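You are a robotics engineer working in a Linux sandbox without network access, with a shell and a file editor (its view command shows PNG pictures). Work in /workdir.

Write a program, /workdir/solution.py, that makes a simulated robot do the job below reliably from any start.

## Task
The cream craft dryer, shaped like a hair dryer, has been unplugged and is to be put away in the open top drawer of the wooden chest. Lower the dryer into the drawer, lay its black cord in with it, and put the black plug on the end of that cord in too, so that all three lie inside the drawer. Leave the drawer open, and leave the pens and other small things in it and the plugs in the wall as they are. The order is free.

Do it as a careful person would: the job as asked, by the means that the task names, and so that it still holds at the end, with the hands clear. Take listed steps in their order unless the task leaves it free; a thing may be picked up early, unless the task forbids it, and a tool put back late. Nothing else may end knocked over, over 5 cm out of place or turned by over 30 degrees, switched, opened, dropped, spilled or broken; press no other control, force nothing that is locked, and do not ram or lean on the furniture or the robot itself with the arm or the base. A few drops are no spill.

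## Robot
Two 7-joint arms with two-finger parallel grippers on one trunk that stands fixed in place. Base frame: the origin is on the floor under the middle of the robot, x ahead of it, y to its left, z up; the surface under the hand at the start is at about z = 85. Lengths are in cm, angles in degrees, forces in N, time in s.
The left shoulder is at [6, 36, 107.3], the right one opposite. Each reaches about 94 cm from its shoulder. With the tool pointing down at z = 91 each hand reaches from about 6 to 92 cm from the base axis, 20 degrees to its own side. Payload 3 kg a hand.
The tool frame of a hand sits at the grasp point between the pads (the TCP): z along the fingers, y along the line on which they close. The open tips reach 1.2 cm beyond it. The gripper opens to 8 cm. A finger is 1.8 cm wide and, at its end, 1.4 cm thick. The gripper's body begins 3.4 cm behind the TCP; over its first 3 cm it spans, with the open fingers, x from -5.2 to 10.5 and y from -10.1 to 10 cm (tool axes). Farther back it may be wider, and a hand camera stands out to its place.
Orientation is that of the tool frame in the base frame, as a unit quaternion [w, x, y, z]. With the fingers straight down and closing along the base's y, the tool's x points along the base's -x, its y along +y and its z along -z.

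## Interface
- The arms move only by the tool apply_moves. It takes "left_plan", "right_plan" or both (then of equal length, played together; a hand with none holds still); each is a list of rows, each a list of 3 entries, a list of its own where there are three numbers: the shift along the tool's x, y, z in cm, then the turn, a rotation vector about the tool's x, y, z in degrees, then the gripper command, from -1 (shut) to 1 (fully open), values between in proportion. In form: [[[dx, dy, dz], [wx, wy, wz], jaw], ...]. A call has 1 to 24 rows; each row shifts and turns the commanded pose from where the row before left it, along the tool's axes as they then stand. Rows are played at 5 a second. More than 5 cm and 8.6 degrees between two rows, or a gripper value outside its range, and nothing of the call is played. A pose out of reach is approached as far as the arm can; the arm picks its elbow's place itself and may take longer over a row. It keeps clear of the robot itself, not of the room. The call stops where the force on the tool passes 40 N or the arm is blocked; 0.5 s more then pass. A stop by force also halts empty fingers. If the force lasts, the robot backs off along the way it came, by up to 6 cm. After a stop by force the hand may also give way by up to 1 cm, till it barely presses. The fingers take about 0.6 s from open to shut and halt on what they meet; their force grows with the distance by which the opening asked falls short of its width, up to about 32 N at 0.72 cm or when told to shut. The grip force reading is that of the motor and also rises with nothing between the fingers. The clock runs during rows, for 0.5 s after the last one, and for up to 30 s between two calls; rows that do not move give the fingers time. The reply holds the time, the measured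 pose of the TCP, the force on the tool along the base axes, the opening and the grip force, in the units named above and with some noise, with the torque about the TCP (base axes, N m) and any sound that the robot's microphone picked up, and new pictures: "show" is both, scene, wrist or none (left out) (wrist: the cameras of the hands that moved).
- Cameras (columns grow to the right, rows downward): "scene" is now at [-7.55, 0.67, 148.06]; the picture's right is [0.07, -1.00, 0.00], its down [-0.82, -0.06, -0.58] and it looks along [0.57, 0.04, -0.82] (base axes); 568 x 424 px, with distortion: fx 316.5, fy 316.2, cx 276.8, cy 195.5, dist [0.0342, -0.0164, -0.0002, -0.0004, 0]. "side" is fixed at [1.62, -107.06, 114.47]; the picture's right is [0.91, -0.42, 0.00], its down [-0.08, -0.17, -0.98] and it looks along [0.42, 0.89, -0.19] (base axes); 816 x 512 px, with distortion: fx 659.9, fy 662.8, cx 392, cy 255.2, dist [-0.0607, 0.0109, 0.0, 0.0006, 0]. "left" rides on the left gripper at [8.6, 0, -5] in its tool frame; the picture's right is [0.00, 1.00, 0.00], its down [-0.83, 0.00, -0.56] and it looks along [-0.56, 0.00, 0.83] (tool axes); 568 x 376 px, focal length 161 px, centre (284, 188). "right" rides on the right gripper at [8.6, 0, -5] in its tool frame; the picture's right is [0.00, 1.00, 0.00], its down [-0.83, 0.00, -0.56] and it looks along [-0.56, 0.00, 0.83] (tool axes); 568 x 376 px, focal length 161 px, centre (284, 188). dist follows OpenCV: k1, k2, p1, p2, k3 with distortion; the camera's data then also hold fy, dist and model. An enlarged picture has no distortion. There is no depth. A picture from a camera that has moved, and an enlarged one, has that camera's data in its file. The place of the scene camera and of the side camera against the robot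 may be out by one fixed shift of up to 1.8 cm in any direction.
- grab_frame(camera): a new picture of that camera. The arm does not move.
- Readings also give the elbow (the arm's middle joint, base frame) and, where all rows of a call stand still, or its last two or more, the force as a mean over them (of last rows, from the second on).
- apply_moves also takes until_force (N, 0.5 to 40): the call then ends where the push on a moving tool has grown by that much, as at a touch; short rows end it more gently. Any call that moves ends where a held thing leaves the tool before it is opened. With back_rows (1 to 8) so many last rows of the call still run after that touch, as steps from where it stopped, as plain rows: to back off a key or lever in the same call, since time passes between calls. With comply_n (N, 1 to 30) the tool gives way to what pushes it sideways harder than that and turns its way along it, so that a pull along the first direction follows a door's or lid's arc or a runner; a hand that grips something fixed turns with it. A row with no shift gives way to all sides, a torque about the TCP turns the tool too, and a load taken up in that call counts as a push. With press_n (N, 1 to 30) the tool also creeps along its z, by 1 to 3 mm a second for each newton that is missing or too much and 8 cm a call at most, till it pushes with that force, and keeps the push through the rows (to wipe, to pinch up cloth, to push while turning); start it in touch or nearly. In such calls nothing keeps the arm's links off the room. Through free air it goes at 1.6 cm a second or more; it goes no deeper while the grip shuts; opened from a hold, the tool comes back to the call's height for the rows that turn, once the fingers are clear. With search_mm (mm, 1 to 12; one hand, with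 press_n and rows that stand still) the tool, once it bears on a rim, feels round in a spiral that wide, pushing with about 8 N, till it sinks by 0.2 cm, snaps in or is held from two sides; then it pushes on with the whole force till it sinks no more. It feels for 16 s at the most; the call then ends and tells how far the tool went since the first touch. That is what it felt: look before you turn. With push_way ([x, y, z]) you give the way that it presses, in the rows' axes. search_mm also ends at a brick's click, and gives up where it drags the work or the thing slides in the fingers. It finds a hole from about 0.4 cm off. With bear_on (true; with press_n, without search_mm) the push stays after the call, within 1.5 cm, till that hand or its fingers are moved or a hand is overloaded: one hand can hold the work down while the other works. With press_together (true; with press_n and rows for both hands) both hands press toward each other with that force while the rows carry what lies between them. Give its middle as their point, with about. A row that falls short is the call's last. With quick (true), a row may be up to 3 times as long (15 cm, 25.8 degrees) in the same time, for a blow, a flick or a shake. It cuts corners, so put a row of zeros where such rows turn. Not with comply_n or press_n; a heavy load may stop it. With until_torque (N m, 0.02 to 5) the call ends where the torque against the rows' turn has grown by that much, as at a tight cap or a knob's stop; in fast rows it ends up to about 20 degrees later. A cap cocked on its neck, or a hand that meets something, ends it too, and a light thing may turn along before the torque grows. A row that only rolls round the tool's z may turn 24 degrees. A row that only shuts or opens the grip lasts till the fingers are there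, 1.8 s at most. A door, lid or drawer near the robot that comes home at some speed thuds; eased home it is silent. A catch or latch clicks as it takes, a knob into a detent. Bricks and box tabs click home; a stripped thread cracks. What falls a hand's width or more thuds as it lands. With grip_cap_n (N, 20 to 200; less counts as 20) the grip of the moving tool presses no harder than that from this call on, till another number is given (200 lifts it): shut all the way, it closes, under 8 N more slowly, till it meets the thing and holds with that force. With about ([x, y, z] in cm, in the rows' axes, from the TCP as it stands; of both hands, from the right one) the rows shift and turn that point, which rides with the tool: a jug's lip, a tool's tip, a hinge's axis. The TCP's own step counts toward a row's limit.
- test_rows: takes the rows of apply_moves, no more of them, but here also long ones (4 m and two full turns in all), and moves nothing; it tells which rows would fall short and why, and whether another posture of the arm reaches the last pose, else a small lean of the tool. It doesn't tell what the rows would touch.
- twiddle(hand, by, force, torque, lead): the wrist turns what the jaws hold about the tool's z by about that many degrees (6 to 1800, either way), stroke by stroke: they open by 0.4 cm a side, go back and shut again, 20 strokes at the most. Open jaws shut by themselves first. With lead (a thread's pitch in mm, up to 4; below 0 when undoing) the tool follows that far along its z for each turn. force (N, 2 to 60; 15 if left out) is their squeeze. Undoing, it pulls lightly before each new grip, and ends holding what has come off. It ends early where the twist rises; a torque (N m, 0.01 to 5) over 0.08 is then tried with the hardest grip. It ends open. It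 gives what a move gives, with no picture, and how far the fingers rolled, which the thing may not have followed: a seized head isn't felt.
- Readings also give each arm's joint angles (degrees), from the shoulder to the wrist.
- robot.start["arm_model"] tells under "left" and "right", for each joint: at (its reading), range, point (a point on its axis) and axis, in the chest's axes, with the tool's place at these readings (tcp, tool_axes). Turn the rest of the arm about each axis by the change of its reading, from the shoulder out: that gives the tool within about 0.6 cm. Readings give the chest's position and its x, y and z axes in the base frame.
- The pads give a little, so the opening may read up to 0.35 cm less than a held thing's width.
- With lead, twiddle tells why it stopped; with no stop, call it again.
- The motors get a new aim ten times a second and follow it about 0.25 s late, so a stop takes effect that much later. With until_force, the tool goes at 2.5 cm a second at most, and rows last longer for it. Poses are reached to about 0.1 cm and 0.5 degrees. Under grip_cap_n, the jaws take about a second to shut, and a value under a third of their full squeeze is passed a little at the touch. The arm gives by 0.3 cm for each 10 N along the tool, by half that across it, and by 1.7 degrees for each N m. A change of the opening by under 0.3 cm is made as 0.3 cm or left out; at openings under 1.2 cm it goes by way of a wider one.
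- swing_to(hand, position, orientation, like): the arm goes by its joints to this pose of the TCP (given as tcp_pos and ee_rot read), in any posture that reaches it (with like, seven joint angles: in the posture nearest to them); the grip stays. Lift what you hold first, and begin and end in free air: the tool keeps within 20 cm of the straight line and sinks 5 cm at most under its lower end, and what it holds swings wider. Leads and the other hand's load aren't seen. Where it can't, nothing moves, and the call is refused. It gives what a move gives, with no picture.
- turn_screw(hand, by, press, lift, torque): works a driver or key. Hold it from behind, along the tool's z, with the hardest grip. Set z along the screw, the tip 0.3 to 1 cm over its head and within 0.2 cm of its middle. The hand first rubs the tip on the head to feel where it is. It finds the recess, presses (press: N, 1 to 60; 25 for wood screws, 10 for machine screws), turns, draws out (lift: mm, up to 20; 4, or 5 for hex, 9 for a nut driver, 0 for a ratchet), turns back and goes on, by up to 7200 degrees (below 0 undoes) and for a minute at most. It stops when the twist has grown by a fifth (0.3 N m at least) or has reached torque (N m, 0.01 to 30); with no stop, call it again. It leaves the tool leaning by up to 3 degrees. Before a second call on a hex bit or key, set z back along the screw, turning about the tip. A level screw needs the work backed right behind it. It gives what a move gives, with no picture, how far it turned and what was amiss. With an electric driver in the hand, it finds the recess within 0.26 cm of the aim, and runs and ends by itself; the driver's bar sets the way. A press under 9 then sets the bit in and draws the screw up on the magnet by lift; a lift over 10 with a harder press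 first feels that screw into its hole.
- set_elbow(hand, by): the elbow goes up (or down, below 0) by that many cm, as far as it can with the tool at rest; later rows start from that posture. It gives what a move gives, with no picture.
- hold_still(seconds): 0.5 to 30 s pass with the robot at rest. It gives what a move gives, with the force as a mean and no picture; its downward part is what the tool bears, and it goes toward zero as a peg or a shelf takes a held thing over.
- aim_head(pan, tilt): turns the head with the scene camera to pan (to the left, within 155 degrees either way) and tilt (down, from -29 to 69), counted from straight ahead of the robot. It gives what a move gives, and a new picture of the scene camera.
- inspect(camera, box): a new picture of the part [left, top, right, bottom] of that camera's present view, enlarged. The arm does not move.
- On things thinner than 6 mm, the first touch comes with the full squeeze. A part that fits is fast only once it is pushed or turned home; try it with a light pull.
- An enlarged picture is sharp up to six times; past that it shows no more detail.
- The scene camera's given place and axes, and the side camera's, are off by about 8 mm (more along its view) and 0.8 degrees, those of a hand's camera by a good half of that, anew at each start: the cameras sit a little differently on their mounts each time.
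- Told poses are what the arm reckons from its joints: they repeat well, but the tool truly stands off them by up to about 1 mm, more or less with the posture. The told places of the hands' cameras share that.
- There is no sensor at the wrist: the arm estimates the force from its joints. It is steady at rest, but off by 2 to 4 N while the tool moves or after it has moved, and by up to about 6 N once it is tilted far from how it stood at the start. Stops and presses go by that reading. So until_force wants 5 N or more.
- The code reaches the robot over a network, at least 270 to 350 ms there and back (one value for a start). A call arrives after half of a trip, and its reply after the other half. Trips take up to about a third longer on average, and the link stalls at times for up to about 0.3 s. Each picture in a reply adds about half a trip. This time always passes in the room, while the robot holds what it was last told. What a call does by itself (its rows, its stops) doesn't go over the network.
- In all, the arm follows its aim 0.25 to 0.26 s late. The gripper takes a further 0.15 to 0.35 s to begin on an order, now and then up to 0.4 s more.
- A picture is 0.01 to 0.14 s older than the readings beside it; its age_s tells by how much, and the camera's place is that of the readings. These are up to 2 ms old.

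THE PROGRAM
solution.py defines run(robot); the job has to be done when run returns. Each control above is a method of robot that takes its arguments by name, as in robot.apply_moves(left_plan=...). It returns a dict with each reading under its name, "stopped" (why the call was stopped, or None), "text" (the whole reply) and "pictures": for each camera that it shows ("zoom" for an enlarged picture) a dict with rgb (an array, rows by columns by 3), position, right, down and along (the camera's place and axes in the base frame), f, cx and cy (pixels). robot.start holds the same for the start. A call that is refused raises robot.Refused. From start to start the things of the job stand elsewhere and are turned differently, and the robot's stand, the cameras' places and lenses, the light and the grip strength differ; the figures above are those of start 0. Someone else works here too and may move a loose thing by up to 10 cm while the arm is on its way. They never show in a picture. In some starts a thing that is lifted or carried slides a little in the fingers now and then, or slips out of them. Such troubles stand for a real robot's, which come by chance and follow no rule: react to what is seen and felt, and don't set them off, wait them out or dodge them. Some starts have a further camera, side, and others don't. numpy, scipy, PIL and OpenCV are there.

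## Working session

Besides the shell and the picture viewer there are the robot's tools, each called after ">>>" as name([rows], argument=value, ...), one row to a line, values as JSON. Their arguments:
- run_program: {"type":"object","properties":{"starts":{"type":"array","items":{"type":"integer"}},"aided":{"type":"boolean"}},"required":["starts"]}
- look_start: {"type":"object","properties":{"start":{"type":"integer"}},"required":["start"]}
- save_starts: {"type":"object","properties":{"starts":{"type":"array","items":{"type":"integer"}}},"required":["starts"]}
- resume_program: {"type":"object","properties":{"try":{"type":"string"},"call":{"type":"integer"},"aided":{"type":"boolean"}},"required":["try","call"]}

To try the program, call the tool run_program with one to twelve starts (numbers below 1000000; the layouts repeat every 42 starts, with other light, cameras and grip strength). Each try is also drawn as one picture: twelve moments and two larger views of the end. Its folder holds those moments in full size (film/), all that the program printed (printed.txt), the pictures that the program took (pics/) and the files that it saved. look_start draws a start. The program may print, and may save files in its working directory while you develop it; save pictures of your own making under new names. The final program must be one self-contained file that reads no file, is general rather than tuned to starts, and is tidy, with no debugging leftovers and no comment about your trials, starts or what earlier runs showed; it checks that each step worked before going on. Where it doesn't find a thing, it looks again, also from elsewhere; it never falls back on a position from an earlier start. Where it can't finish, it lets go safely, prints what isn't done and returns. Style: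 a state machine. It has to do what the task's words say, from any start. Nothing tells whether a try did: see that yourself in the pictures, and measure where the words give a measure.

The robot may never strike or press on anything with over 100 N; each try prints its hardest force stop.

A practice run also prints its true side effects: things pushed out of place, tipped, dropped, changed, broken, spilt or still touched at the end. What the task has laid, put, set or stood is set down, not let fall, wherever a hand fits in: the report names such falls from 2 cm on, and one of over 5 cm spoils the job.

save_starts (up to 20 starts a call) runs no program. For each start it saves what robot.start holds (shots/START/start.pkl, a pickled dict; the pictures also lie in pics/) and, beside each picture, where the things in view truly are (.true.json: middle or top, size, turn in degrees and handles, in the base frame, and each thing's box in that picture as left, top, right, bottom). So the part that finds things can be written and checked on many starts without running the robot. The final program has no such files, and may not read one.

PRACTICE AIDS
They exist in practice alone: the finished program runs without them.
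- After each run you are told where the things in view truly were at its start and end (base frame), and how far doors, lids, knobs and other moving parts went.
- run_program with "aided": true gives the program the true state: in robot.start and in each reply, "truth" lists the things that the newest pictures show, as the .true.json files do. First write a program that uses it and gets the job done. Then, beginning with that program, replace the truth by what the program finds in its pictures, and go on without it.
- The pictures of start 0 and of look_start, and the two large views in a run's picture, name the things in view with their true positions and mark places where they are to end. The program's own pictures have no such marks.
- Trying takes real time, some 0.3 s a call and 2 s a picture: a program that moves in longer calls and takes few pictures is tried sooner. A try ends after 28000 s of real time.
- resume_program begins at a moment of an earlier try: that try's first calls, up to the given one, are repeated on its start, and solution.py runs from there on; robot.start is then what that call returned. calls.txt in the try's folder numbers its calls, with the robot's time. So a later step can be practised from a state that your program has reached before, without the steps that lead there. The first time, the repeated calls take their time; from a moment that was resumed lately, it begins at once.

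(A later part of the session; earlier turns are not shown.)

View /workdir/dev/t.png

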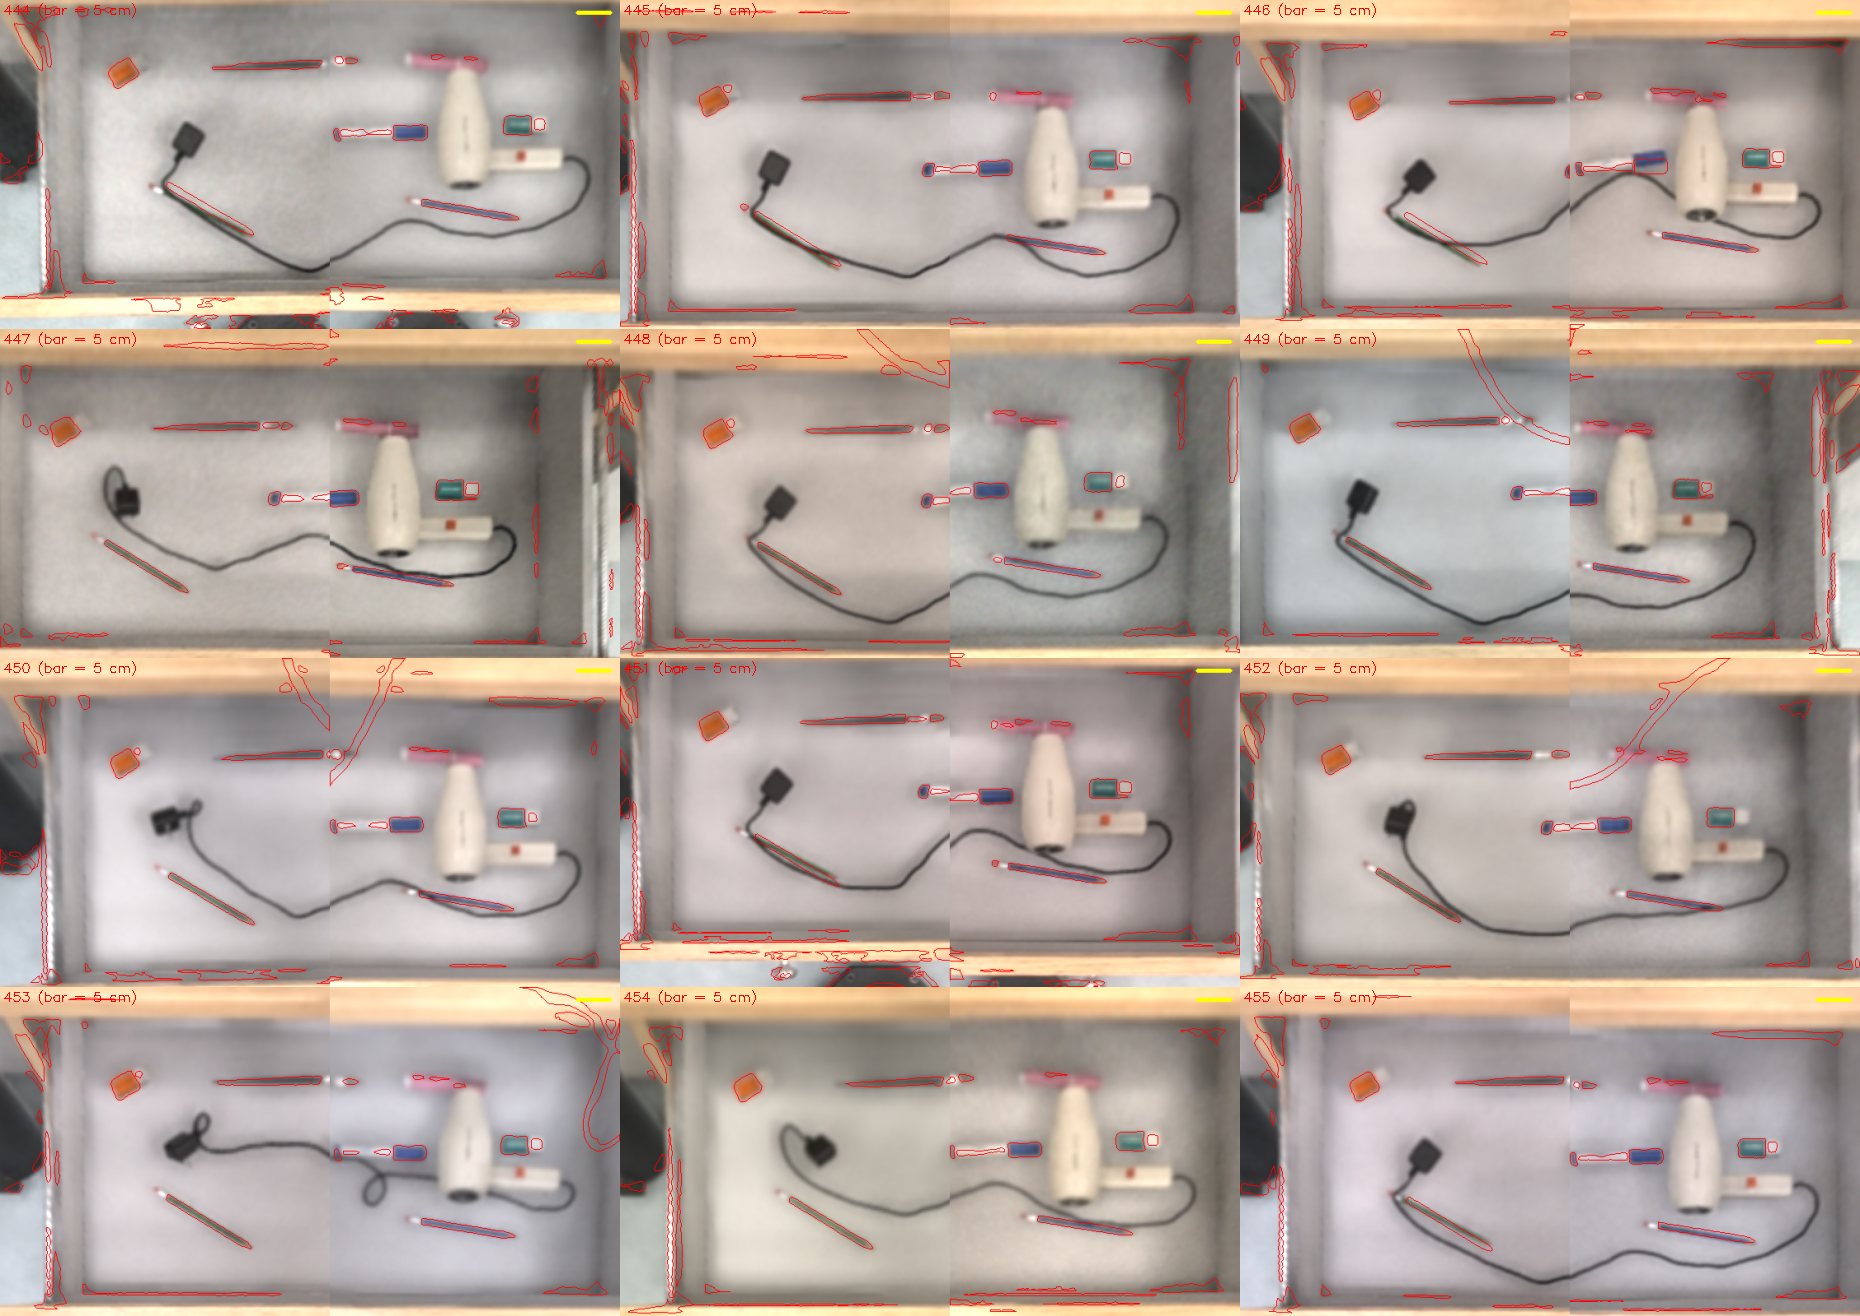

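>>> run_program(starts=[456,457,458,459,460,461])

```text
start 456: the program ran to its end; ended at 195 s after 73 calls; force stops 0; side effects: none; picture: runs/060_start456/film.png
truly, at the start (base frame, cm): craft dryer middle [82.5, -5.1, 90.9], turned 0.0 degrees; top craft chest drawer inside top [54.2, 20.0, 63.6], turned -90.0 degrees; craft dryer cord middle [79.2, 14.4, 87.2]; craft dryer plug middle [89.5, 36.4, 87.0], turned 146.0 degrees; light box power button middle [68.8, -14.5, 87.2], slid to -0.0 (shut 0.0, open 0.2); dryer switch middle [78.8, -7.8, 91.5], slid to 0.0 (shut 0.0, open 1.4); light box middle [82.8, 2.0, 86.1], turned -90.0 degrees; rubber stamp middle [70.0, 60.0, 88.9], turned 0.0 degrees; top craft chest drawer middle [47.5, 20.0, 68.1], slid to 30.0 (shut 0.0, open 39.3); eraser middle [56.9, -7.1, 64.1], turned -91.0 degrees; pencil middle [45.5, 41.2, 63.9], turned -121.0 degrees; desk lamp middle [85.9, 50.0, 107.8], turned -90.0 degrees
truly, at the end (base frame, cm): craft dryer middle [54.4, -2.5, 67.2], turned 0.0 degrees; top craft chest drawer inside top [54.2, 20.0, 63.6], turned -90.0 degrees; craft dryer cord middle [49.3, 18.2, 64.3]; craft dryer plug middle [55.8, 42.7, 65.5], turned 151.0 degrees
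truly, parts that move: light box power button slides from 0 (shut) to 2 (open) mm: -0 at the start, -0 to -0 on the way, -0 at the end; dryer switch slides from 0 (shut) to 14 (open) mm: 0 at the start, 0 to 0 on the way, 0 at the end; top craft chest drawer slides from 0 (shut) to 393 (open) mm: 300 at the start, 300 to 300 on the way, 300 at the end; desk lamp switch slides from 0 (shut) to 2 (open) mm: -0 at the start, -0 to -0 on the way, -0 at the end; middle craft chest drawer slides from 0 (shut) to 393 (open) mm: 0 at the start, 0 to 0 on the way, 0 at the end
Done: the dryer, its cord and its plug lie inside the drawer.

start 457: the program ran to its end; ended at 166 s after 60 calls; force stops 0; side effects: none; picture: runs/060_start457/film.png
truly, at the start (base frame, cm): craft dryer middle [82.5, -10.1, 90.9], turned 0.0 degrees; top craft chest drawer inside top [54.2, 15.0, 63.6], turned -90.0 degrees; craft dryer cord middle [65.4, 2.1, 87.1]; craft dryer plug middle [69.0, 28.7, 87.1], turned 39.0 degrees; light box power button middle [68.8, -19.5, 87.2], slid to -0.0 (shut 0.0, open 0.2); dryer switch middle [78.8, -12.8, 91.5], slid to 0.0 (shut 0.0, open 1.4); light box middle [82.8, -3.0, 86.1], turned -90.0 degrees; desk fan vanes middle [86.1, -54.0, 111.5], turned to 0.0 degrees (shut 0.0, open 180.0); rubber stamp middle [70.0, 55.0, 88.9], turned 0.0 degrees; light box plug middle [108.8, -19.0, 100.0], turned -90.0 degrees; desk fan speed dial middle [83.3, -54.0, 89.7], turned to 0.0 degrees (shut 0.0, open 120.0); desk fan middle [90.3, -54.0, 104.9], turned -90.0 degrees; light box cord middle [105.0, -14.0, 87.8]
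truly, at the end (base frame, cm): craft dryer middle [54.6, -7.8, 67.2], turned 0.0 degrees; top craft chest drawer inside top [54.2, 15.0, 63.6], turned -90.0 degrees; craft dryer cord middle [49.8, 11.1, 65.2]; craft dryer plug middle [55.8, 40.3, 65.7], turned 71.0 degrees; rubber stamp middle [70.0, 55.0, 88.9], turned 0.0 degrees
truly, parts that move: light box power button slides from 0 (shut) to 2 (open) mm: -0 at the start, -0 to -0 on the way, -0 at the end; dryer switch slides from 0 (shut) to 14 (open) mm: 0 at the start, 0 to 0 on the way, 0 at the end; desk fan vanes turns from 0 (shut) to 180 (open) degrees: 0 at the start, 0 to 0 on the way, 0 at the end; desk fan speed dial turns from 0 (shut) to 120 (open) degrees: 0 at the start, 0 to 0 on the way, 0 at the end; top craft chest drawer slides from 0 (shut) to 393 (open) mm: 300 at the start, 300 to 300 on the way, 300 at the end; desk lamp switch slides from 0 (shut) to 2 (open) mm: -0 at the start, -0 to -0 on the way, -0 at the end; middle craft chest drawer slides from 0 (shut) to 393 (open) mm: 0 at the start, 0 to 0 on the way, 0 at the end
Done: the dryer, its cord and its plug lie inside the drawer.

start 458: the program ran to its end; ended at 192 s after 70 calls; force stops 0; side effects: none; picture: runs/060_start458/film.png
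truly, at the start (base frame, cm): craft dryer middle [77.5, -5.1, 90.9], turned 0.0 degrees; top craft chest drawer inside top [49.2, 20.0, 63.6], turned -90.0 degrees; craft dryer cord middle [68.6, 2.9, 88.9]; craft dryer plug middle [83.6, 30.3, 87.1], turned -20.0 degrees; light box power button middle [63.8, -14.5, 87.2], slid to -0.0 (shut 0.0, open 0.2); dryer switch middle [73.8, -7.8, 91.5], slid to 0.0 (shut 0.0, open 1.4); desk fan vanes middle [81.1, -49.0, 111.5], turned to 0.0 degrees (shut 0.0, open 180.0); light box middle [77.8, 2.0, 86.1], turned -90.0 degrees; desk fan speed dial middle [78.3, -49.0, 89.7], turned to 0.0 degrees (shut 0.0, open 120.0); desk fan middle [85.3, -49.0, 104.9], turned -90.0 degrees; light box plug middle [103.8, -14.0, 100.0], turned -90.0 degrees; rubber stamp middle [65.0, 60.0, 88.9], turned 0.0 degrees
truly, at the end (base frame, cm): craft dryer middle [48.9, -2.9, 67.0], turned 0.0 degrees; top craft chest drawer inside top [49.2, 20.0, 63.6], turned -90.0 degrees; craft dryer cord middle [47.5, 11.5, 65.7]; craft dryer plug middle [48.8, 43.8, 65.7], turned 38.0 degrees; rubber stamp middle [65.0, 60.0, 88.9], turned 0.0 degrees; pencil middle [40.5, 41.2, 63.9], turned -121.0 degrees
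truly, parts that move: light box power button slides from 0 (shut) to 2 (open) mm: -0 at the start, -0 to -0 on the way, -0 at the end; dryer switch slides from 0 (shut) to 14 (open) mm: 0 at the start, 0 to 0 on the way, -0 at the end; desk fan vanes turns from 0 (shut) to 180 (open) degrees: 0 at the start, 0 to 0 on the way, 0 at the end; desk fan speed dial turns from 0 (shut) to 120 (open) degrees: 0 at the start, 0 to 0 on the way, 0 at the end; top craft chest drawer slides from 0 (shut) to 393 (open) mm: 300 at the start, 300 to 300 on the way, 300 at the end; desk lamp switch slides from 0 (shut) to 2 (open) mm: -0 at the start, -0 to -0 on the way, -0 at the end; middle craft chest drawer slides from 0 (shut) to 393 (open) mm: 0 at the start, 0 to 0 on the way, 0 at the end
Done: the dryer, its cord and its plug lie inside the drawer.

start 459: the program ran to its end; ended at 162 s after 61 calls; force stops 0; side effects: none; picture: runs/060_start459/film.png
truly, at the start (base frame, cm): craft dryer middle [77.5, -10.1, 90.9], turned 0.0 degrees; top craft chest drawer inside top [49.2, 15.0, 63.6], turned -90.0 degrees; craft dryer cord middle [69.5, 8.4, 87.1]; craft dryer plug middle [79.3, 27.9, 86.9], turned 146.0 degrees; rubber stamp middle [65.0, 55.0, 88.9], turned 0.0 degrees; desk fan speed dial middle [78.3, -54.0, 89.7], turned to 0.0 degrees (shut 0.0, open 120.0); desk fan vanes middle [81.1, -54.0, 111.5], turned to 0.0 degrees (shut 0.0, open 180.0); desk lamp middle [80.9, 45.0, 107.8], turned -90.0 degrees
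truly, at the end (base frame, cm): craft dryer middle [49.3, -7.8, 67.2], turned 0.0 degrees; top craft chest drawer inside top [49.2, 15.0, 63.6], turned -90.0 degrees; craft dryer cord middle [43.4, 12.8, 64.3]; craft dryer plug middle [51.2, 36.8, 65.5], turned 150.0 degrees; rubber stamp middle [65.0, 55.0, 88.9], turned 0.0 degrees
truly, parts that move: desk fan speed dial turns from 0 (shut) to 120 (open) degrees: 0 at the start, 0 to 0 on the way, 0 at the end; desk fan vanes turns from 0 (shut) to 180 (open) degrees: 0 at the start, 0 to 0 on the way, 0 at the end; light box power button slides from 0 (shut) to 2 (open) mm: -0 at the start, -0 to -0 on the way, -0 at the end; dryer switch slides from 0 (shut) to 14 (open) mm: 0 at the start, 0 to 0 on the way, 0 at the end; top craft chest drawer slides from 0 (shut) to 393 (open) mm: 300 at the start, 300 to 300 on the way, 300 at the end; desk lamp switch slides from 0 (shut) to 2 (open) mm: -0 at the start, -0 to -0 on the way, -0 at the end; middle craft chest drawer slides from 0 (shut) to 393 (open) mm: 0 at the start, 0 to 0 on the way, 0 at the end
Done: the dryer, its cord and its plug lie inside the drawer.

start 460: the program ran to its end; ended at 160 s after 60 calls; force stops 0; side effects: none; picture: runs/060_start460/film.png
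truly, at the start (base frame, cm): craft dryer middle [77.5, -15.1, 90.9], turned 0.0 degrees; top craft chest drawer inside top [49.2, 10.0, 63.6], turned -90.0 degrees; craft dryer cord middle [57.1, -1.8, 83.4]; craft dryer plug middle [56.6, 18.2, 87.0], turned 178.0 degrees; rubber stamp middle [65.0, 50.0, 88.9], turned 0.0 degrees; desk lamp middle [80.9, 40.0, 107.8], turned -90.0 degrees; light box power button middle [63.8, -24.5, 87.2], slid to -0.0 (shut 0.0, open 0.2); dryer switch middle [73.8, -17.8, 91.5], slid to 0.0 (shut 0.0, open 1.4); desk lamp switch middle [88.1, 35.3, 87.2], slid to -0.0 (shut 0.0, open 0.2); light box middle [77.8, -8.0, 86.1], turned -90.0 degrees; art brush middle [61.3, 18.5, 64.0], turned -89.0 degrees; top craft chest drawer middle [42.5, 10.0, 68.1], slid to 30.0 (shut 0.0, open 39.3); eraser middle [60.8, 42.0, 64.1], turned -61.0 degrees; desk lamp cord middle [98.8, 20.9, 87.7]
truly, at the end (base frame, cm): craft dryer middle [49.5, -12.5, 67.2], turned 0.0 degrees; top craft chest drawer inside top [49.2, 10.0, 63.6], turned -90.0 degrees; craft dryer cord middle [39.0, 5.9, 64.4]; craft dryer plug middle [49.0, 32.9, 65.6], turned -156.0 degrees; rubber stamp middle [65.0, 50.0, 88.9], turned 0.0 degrees
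truly, parts that move: light box power button slides from 0 (shut) to 2 (open) mm: -0 at the start, -0 to -0 on the way, -0 at the end; dryer switch slides from 0 (shut) to 14 (open) mm: 0 at the start, 0 to 0 on the way, 0 at the end; desk lamp switch slides from 0 (shut) to 2 (open) mm: -0 at the start, -0 to -0 on the way, -0 at the end; top craft chest drawer slides from 0 (shut) to 393 (open) mm: 300 at the start, 300 to 300 on the way, 300 at the end
Done: the dryer, its cord and its plug lie inside the drawer.

start 461: the program ran to its end; ended at 226 s after 94 calls; force stops 0; side effects: none; picture: runs/060_start461/film.png
truly, at the start (base frame, cm): craft dryer middle [77.5, -10.1, 90.9], turned 0.0 degrees; top craft chest drawer inside top [49.2, 15.0, 63.6], turned -90.0 degrees; craft dryer cord middle [72.7, 7.0, 87.8]; craft dryer plug middle [86.6, 30.7, 87.1], turned 89.0 degrees; dryer switch middle [73.8, -12.8, 91.5], slid to 0.0 (shut 0.0, open 1.4); light box power button middle [63.8, -19.5, 87.2], slid to -0.0 (shut 0.0, open 0.2); rubber stamp middle [65.0, 55.0, 88.9], turned 0.0 degrees; desk lamp middle [80.9, 45.0, 107.8], turned -90.0 degrees; light box middle [77.8, -3.0, 86.1], turned -90.0 degrees; desk lamp switch middle [88.1, 40.3, 87.2], slid to -0.0 (shut 0.0, open 0.2)
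truly, at the end (base frame, cm): craft dryer middle [49.1, -7.8, 67.2], turned 0.0 degrees; top craft chest drawer inside top [49.2, 15.0, 63.6], turned -90.0 degrees; craft dryer cord middle [40.2, 10.1, 64.8]; craft dryer plug middle [49.8, 38.0, 65.6], turned 87.0 degrees; rubber stamp middle [65.0, 55.0, 88.9], turned 0.0 degrees
truly, parts that move: dryer switch slides from 0 (shut) to 14 (open) mm: 0 at the start, 0 to 0 on the way, 0 at the end; light box power button slides from 0 (shut) to 2 (open) mm: -0 at the start, -0 to -0 on the way, -0 at the end; desk lamp switch slides from 0 (shut) to 2 (open) mm: -0 at the start, -0 to -0 on the way, -0 at the end; top craft chest drawer slides from 0 (shut) to 393 (open) mm: 300 at the start, 300 to 300 on the way, 300 at the end; middle craft chest drawer slides from 0 (shut) to 393 (open) mm: 0 at the start, 0 to 0 on the way, 0 at the end
Done: the dryer, its cord and its plug lie inside the drawer.
```

```bash
cd /workdir; ls runs/059_start453; python3 - <<'E'
import glob
for d in sorted(glob.glob('runs/05[89]_start*')+glob.glob('runs/060_start*')):
    C=[l.split() for l in open(d+'/calls.txt') if l.strip() and l[0].isdigit()]
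    t=[float(c[1]) for c in C]; n=[c[3] for c in C]
    last=max(i for i in range(1,len(C)) if n[i]=='apply_moves' and n[i-1]=='apply_moves' and t[i]-t[i-1]>9 and t[i-1]-t[i-2]>6) if any(n[i]=='apply_moves' and n[i-1]=='apply_moves' and t[i]-t[i-1]>9 and t[i-1]-t[i-2]>6 for i in range(2,len(C))) else 0
    out=[]
    for i,k in enumerate(n):
        if k=='hold_still':
            j=max(q for q in range(i) if n[q] in('grab_frame','inspect'))
            if i-j<=7 and 'hold_still' not in n[j:i] and not (n[j]=='grab_frame' and i-j>4): out.append(f"{C[i-1][0]}:{n[j][0]}+{i-j-1}")
    if out: print(d[-3:],out)
E
```

```text
calls.txt
film
film.png
pics
printed.txt
solution.py
432 ['47:i+2']
433 ['25:i+5']
439 ['45:i+5']
440 ['31:g+3']
443 ['39:g+3']
445 ['32:g+3']
450 ['37:g+3']
451 ['24:i+5']
453 ['21:i+2', '34:g+3', '47:g+3', '58:g+1']
454 ['21:i+2']
456 ['31:g+3']
461 ['24:i+5', '52:g+3']
```

```bash
cd /workdir/dev; python3 pens.py 060; grep -B4 -m1 hold_still ../runs/058_start432/calls.txt | tr '\n' ';'; echo; sed -n 42,49p ../runs/059_start445/calls.txt | tr '\n' ';'; echo
cat > ../solution.py <<'E'
def run(robot):
    s = robot.start
    print(s["stopped"], [s[h + k] for h in ("left", "right") for k in ("_tcp_pos", "_width")])
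E
```

```text
29 65.0 s apply_moves;30 67.0 s apply_moves;31 70.3 s apply_moves;32 72.5 s apply_moves;33 73.8 s hold_still;
42 90.0 s apply_moves;43 90.3 s grab_frame;44 95.1 s apply_moves;45 97.2 s apply_moves;46 100.3 s apply_moves;47 102.2 s apply_moves;48 103.5 s hold_still;49 104.7 s apply_moves;
```

>>> resume_program(try="058_start440", call=31)

```text
start 440: the program ran to its end; ended at 70 s after 0 calls; force stops 0; side effects: dryer is still touched; dryer plug is still touched; craft dryer was let fall 3 cm into its place; picture: runs/061_start440/film.png
truly, at the start (base frame, cm): craft dryer middle [77.5, -15.1, 90.9], turned 0.0 degrees; top craft chest drawer inside top [49.2, 10.0, 63.6], turned -90.0 degrees; craft dryer cord middle [66.3, 2.5, 87.0]; craft dryer plug middle [74.4, 26.6, 87.0], turned -169.0 degrees; dryer switch middle [73.8, -17.8, 91.5], slid to 0.0 (shut 0.0, open 1.4); light box power button middle [63.8, -24.5, 87.2], slid to -0.0 (shut 0.0, open 0.2); light box middle [77.8, -8.0, 86.1], turned -90.0 degrees; desk lamp middle [80.9, 40.0, 107.8], turned -90.0 degrees; rubber stamp middle [65.0, 50.0, 88.9], turned 0.0 degrees; desk lamp switch middle [88.1, 35.3, 87.2], slid to -0.0 (shut 0.0, open 0.2); light box plug middle [103.8, -24.0, 100.0], turned -90.0 degrees; light box cord middle [100.0, -19.0, 87.8]; desk fan vanes middle [81.1, -59.0, 111.5], turned to 0.0 degrees (shut 0.0, open 180.0); eraser middle [51.9, -17.1, 64.1], turned -91.0 degrees; highlighter middle [61.1, -5.3, 64.4], turned -95.0 degrees
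truly, at the end (base frame, cm): craft dryer middle [76.7, -14.5, 90.9], turned 5.0 degrees; top craft chest drawer inside top [49.2, 10.0, 63.6], turned -90.0 degrees; craft dryer cord middle [58.1, -3.4, 85.4]; craft dryer plug middle [65.4, 22.9, 91.2], turned -106.0 degrees; dryer switch middle [73.3, -17.5, 91.5], slid to 0.0 (shut 0.0, open 1.4); light box middle [77.8, -8.0, 86.1], turned -90.0 degrees; light box power button middle [63.8, -24.5, 87.2], slid to -0.0 (shut 0.0, open 0.2); desk lamp switch middle [88.1, 35.3, 87.2], slid to -0.0 (shut 0.0, open 0.2); desk lamp middle [80.9, 40.0, 107.8], turned -90.0 degrees; rubber stamp middle [65.0, 50.0, 88.9], turned 0.0 degrees; art brush middle [61.3, 18.5, 64.0], turned -89.0 degrees; light box cord middle [100.0, -19.0, 87.8]; light box plug middle [103.8, -24.0, 100.0], turned -90.0 degrees; eraser middle [60.8, 42.0, 64.1], turned -61.0 degrees; desk lamp cord middle [98.8, 20.9, 87.7]; highlighter middle [61.1, -5.3, 64.4], turned -95.0 degrees
truly, parts that move: dryer switch slides from 0 (shut) to 14 (open) mm: 0 at the start, 0 to 0 on the way, 0 at the end; light box power button slides from 0 (shut) to 2 (open) mm: -0 at the start, -0 to -0 on the way, -0 at the end; desk lamp switch slides from 0 (shut) to 2 (open) mm: -0 at the start, -0 to -0 on the way, -0 at the end; desk fan vanes turns from 0 (shut) to 180 (open) degrees: 0 at the start, 0 to 0 on the way, 0 at the end; top craft chest drawer slides from 0 (shut) to 393 (open) mm: 300 at the start, 300 to 300 on the way, 300 at the end
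stopped in row 7 (right hand): the held thing left the tool; the commanded pose is now the measured one [[65.17, 23.08, 91.09], 3.56, [73.38, -9.69, 95.9], 0.0]
```

>>> resume_program(try="059_start445", call=47)

```text
start 445: the program ran to its end; ended at 102 s after 0 calls; force stops 0; side effects: dryer is still touched; dryer plug is still touched; picture: runs/062_start445/film.png
truly, at the start (base frame, cm): craft dryer middle [77.5, -10.1, 90.9], turned 0.0 degrees; top craft chest drawer inside top [49.2, 15.0, 63.6], turned -90.0 degrees; craft dryer cord middle [63.8, 4.9, 86.9]; craft dryer plug middle [72.6, 27.1, 87.0], turned -169.0 degrees; rubber stamp middle [65.0, 55.0, 88.9], turned 0.0 degrees; desk lamp middle [80.9, 45.0, 107.8], turned -90.0 degrees; top craft chest drawer middle [42.5, 15.0, 68.1], slid to 30.0 (shut 0.0, open 39.3); desk fan vanes middle [81.1, -54.0, 111.5], turned to 0.0 degrees (shut 0.0, open 180.0); desk fan speed dial middle [78.3, -54.0, 89.7], turned to 0.0 degrees (shut 0.0, open 120.0); art brush middle [61.3, 23.5, 64.0], turned -89.0 degrees; pencil middle [40.5, 36.2, 63.9], turned -121.0 degrees; marker pen middle [50.4, 9.4, 64.5], turned -88.0 degrees
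truly, at the end (base frame, cm): craft dryer middle [67.7, -8.1, 90.9], turned 3.0 degrees; top craft chest drawer inside top [49.2, 15.0, 63.6], turned -90.0 degrees; craft dryer cord middle [55.2, 3.2, 82.1]; craft dryer plug middle [63.8, 29.6, 91.8], turned -106.0 degrees; dryer switch middle [64.1, -11.0, 91.5], slid to 0.0 (shut 0.0, open 1.4); light box middle [77.8, -3.0, 86.1], turned -90.0 degrees; light box power button middle [63.8, -19.5, 87.2], slid to -0.0 (shut 0.0, open 0.2); rubber stamp middle [65.0, 55.0, 88.9], turned 0.0 degrees; desk lamp switch middle [88.1, 40.3, 87.2], slid to -0.0 (shut 0.0, open 0.2); desk lamp middle [80.9, 45.0, 107.8], turned -90.0 degrees; art brush middle [61.3, 23.5, 64.0], turned -89.0 degrees; highlighter middle [61.1, -0.3, 64.4], turned -95.0 degrees; eraser middle [60.8, 47.0, 64.1], turned -61.0 degrees; top craft chest drawer middle [42.5, 15.0, 68.1], slid to 30.0 (shut 0.0, open 39.3); desk lamp cord middle [98.8, 25.9, 87.7]; eraser middle [51.9, -12.1, 64.1], turned -91.0 degrees
truly, parts that move: top craft chest drawer slides from 0 (shut) to 393 (open) mm: 300 at the start, 300 to 300 on the way, 300 at the end; desk fan vanes turns from 0 (shut) to 180 (open) degrees: 0 at the start, 0 to 0 on the way, 0 at the end; desk fan speed dial turns from 0 (shut) to 120 (open) degrees: 0 at the start, 0 to 0 on the way, 0 at the end; light box power button slides from 0 (shut) to 2 (open) mm: -0 at the start, -0 to -0 on the way, -0 at the end; dryer switch slides from 0 (shut) to 14 (open) mm: 0 at the start, 0 to 0 on the way, 0 at the end; desk lamp switch slides from 0 (shut) to 2 (open) mm: -0 at the start, -0 to -0 on the way, -0 at the end
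stopped in row 2 (right hand): the held thing left the tool; the commanded pose is now the measured one [[63.67, 29.61, 91.61], 3.58, [66.11, -3.09, 95.85], 0.0]
```

```bash
cd /workdir; cp dev/clean_v5.py solution.py; cmp solution.py runs/060_start461/solution.py && echo "final file restored"
```

```text
final file restored
```

View /workdir/dev/t.png

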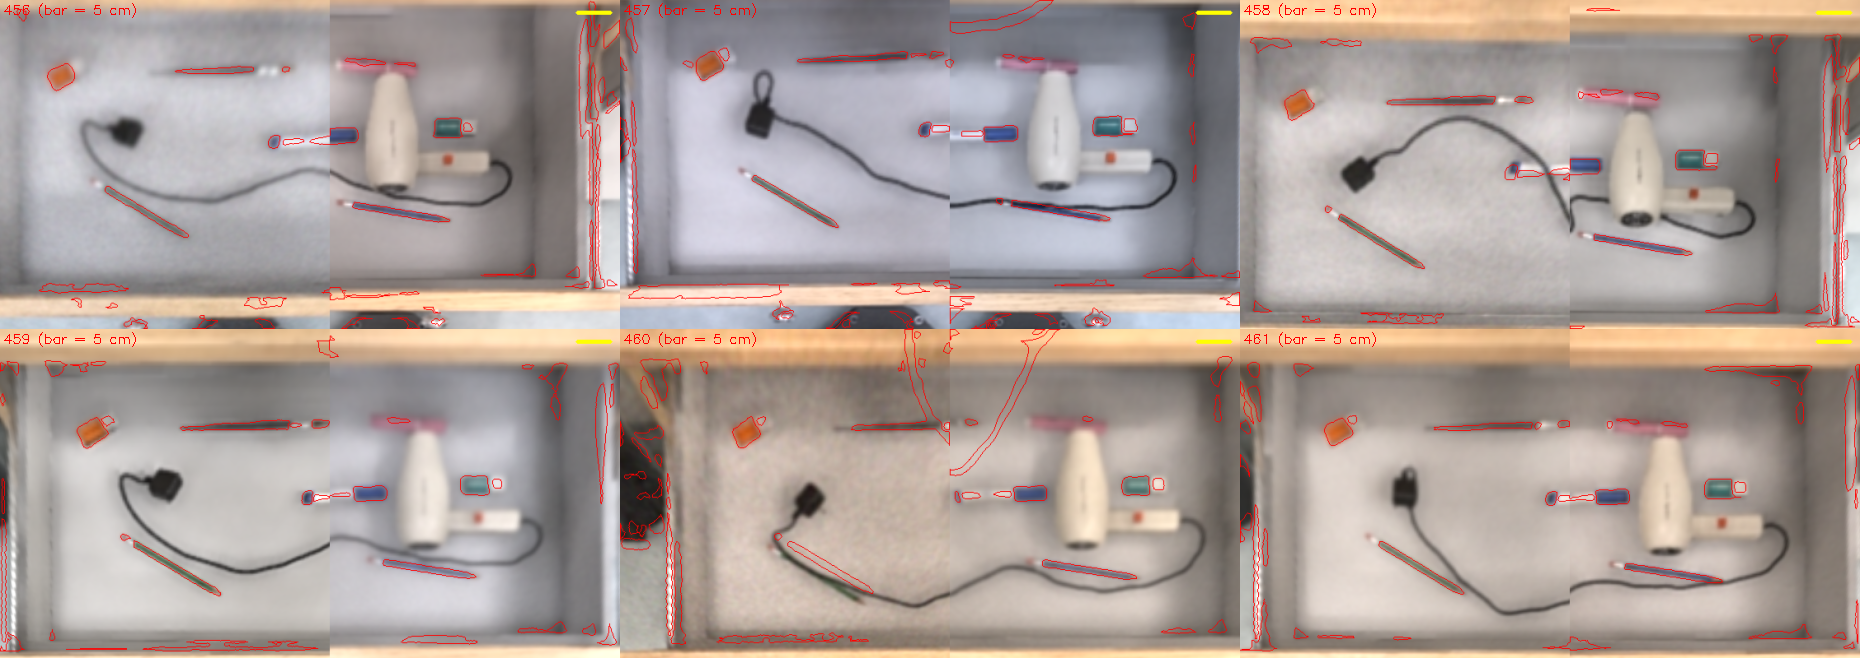

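```bash
cd /workdir && cmp solution.py dev/clean_v5.py && echo identical && python -m py_compile solution.py && echo compiles && wc -l solution.py && grep -nE "open\(|pickle|imwrite|\.save\(|truth|np\.load" solution.py; echo "grep done"
```

```text
identical
compiles
1224 solution.py
grep done
```

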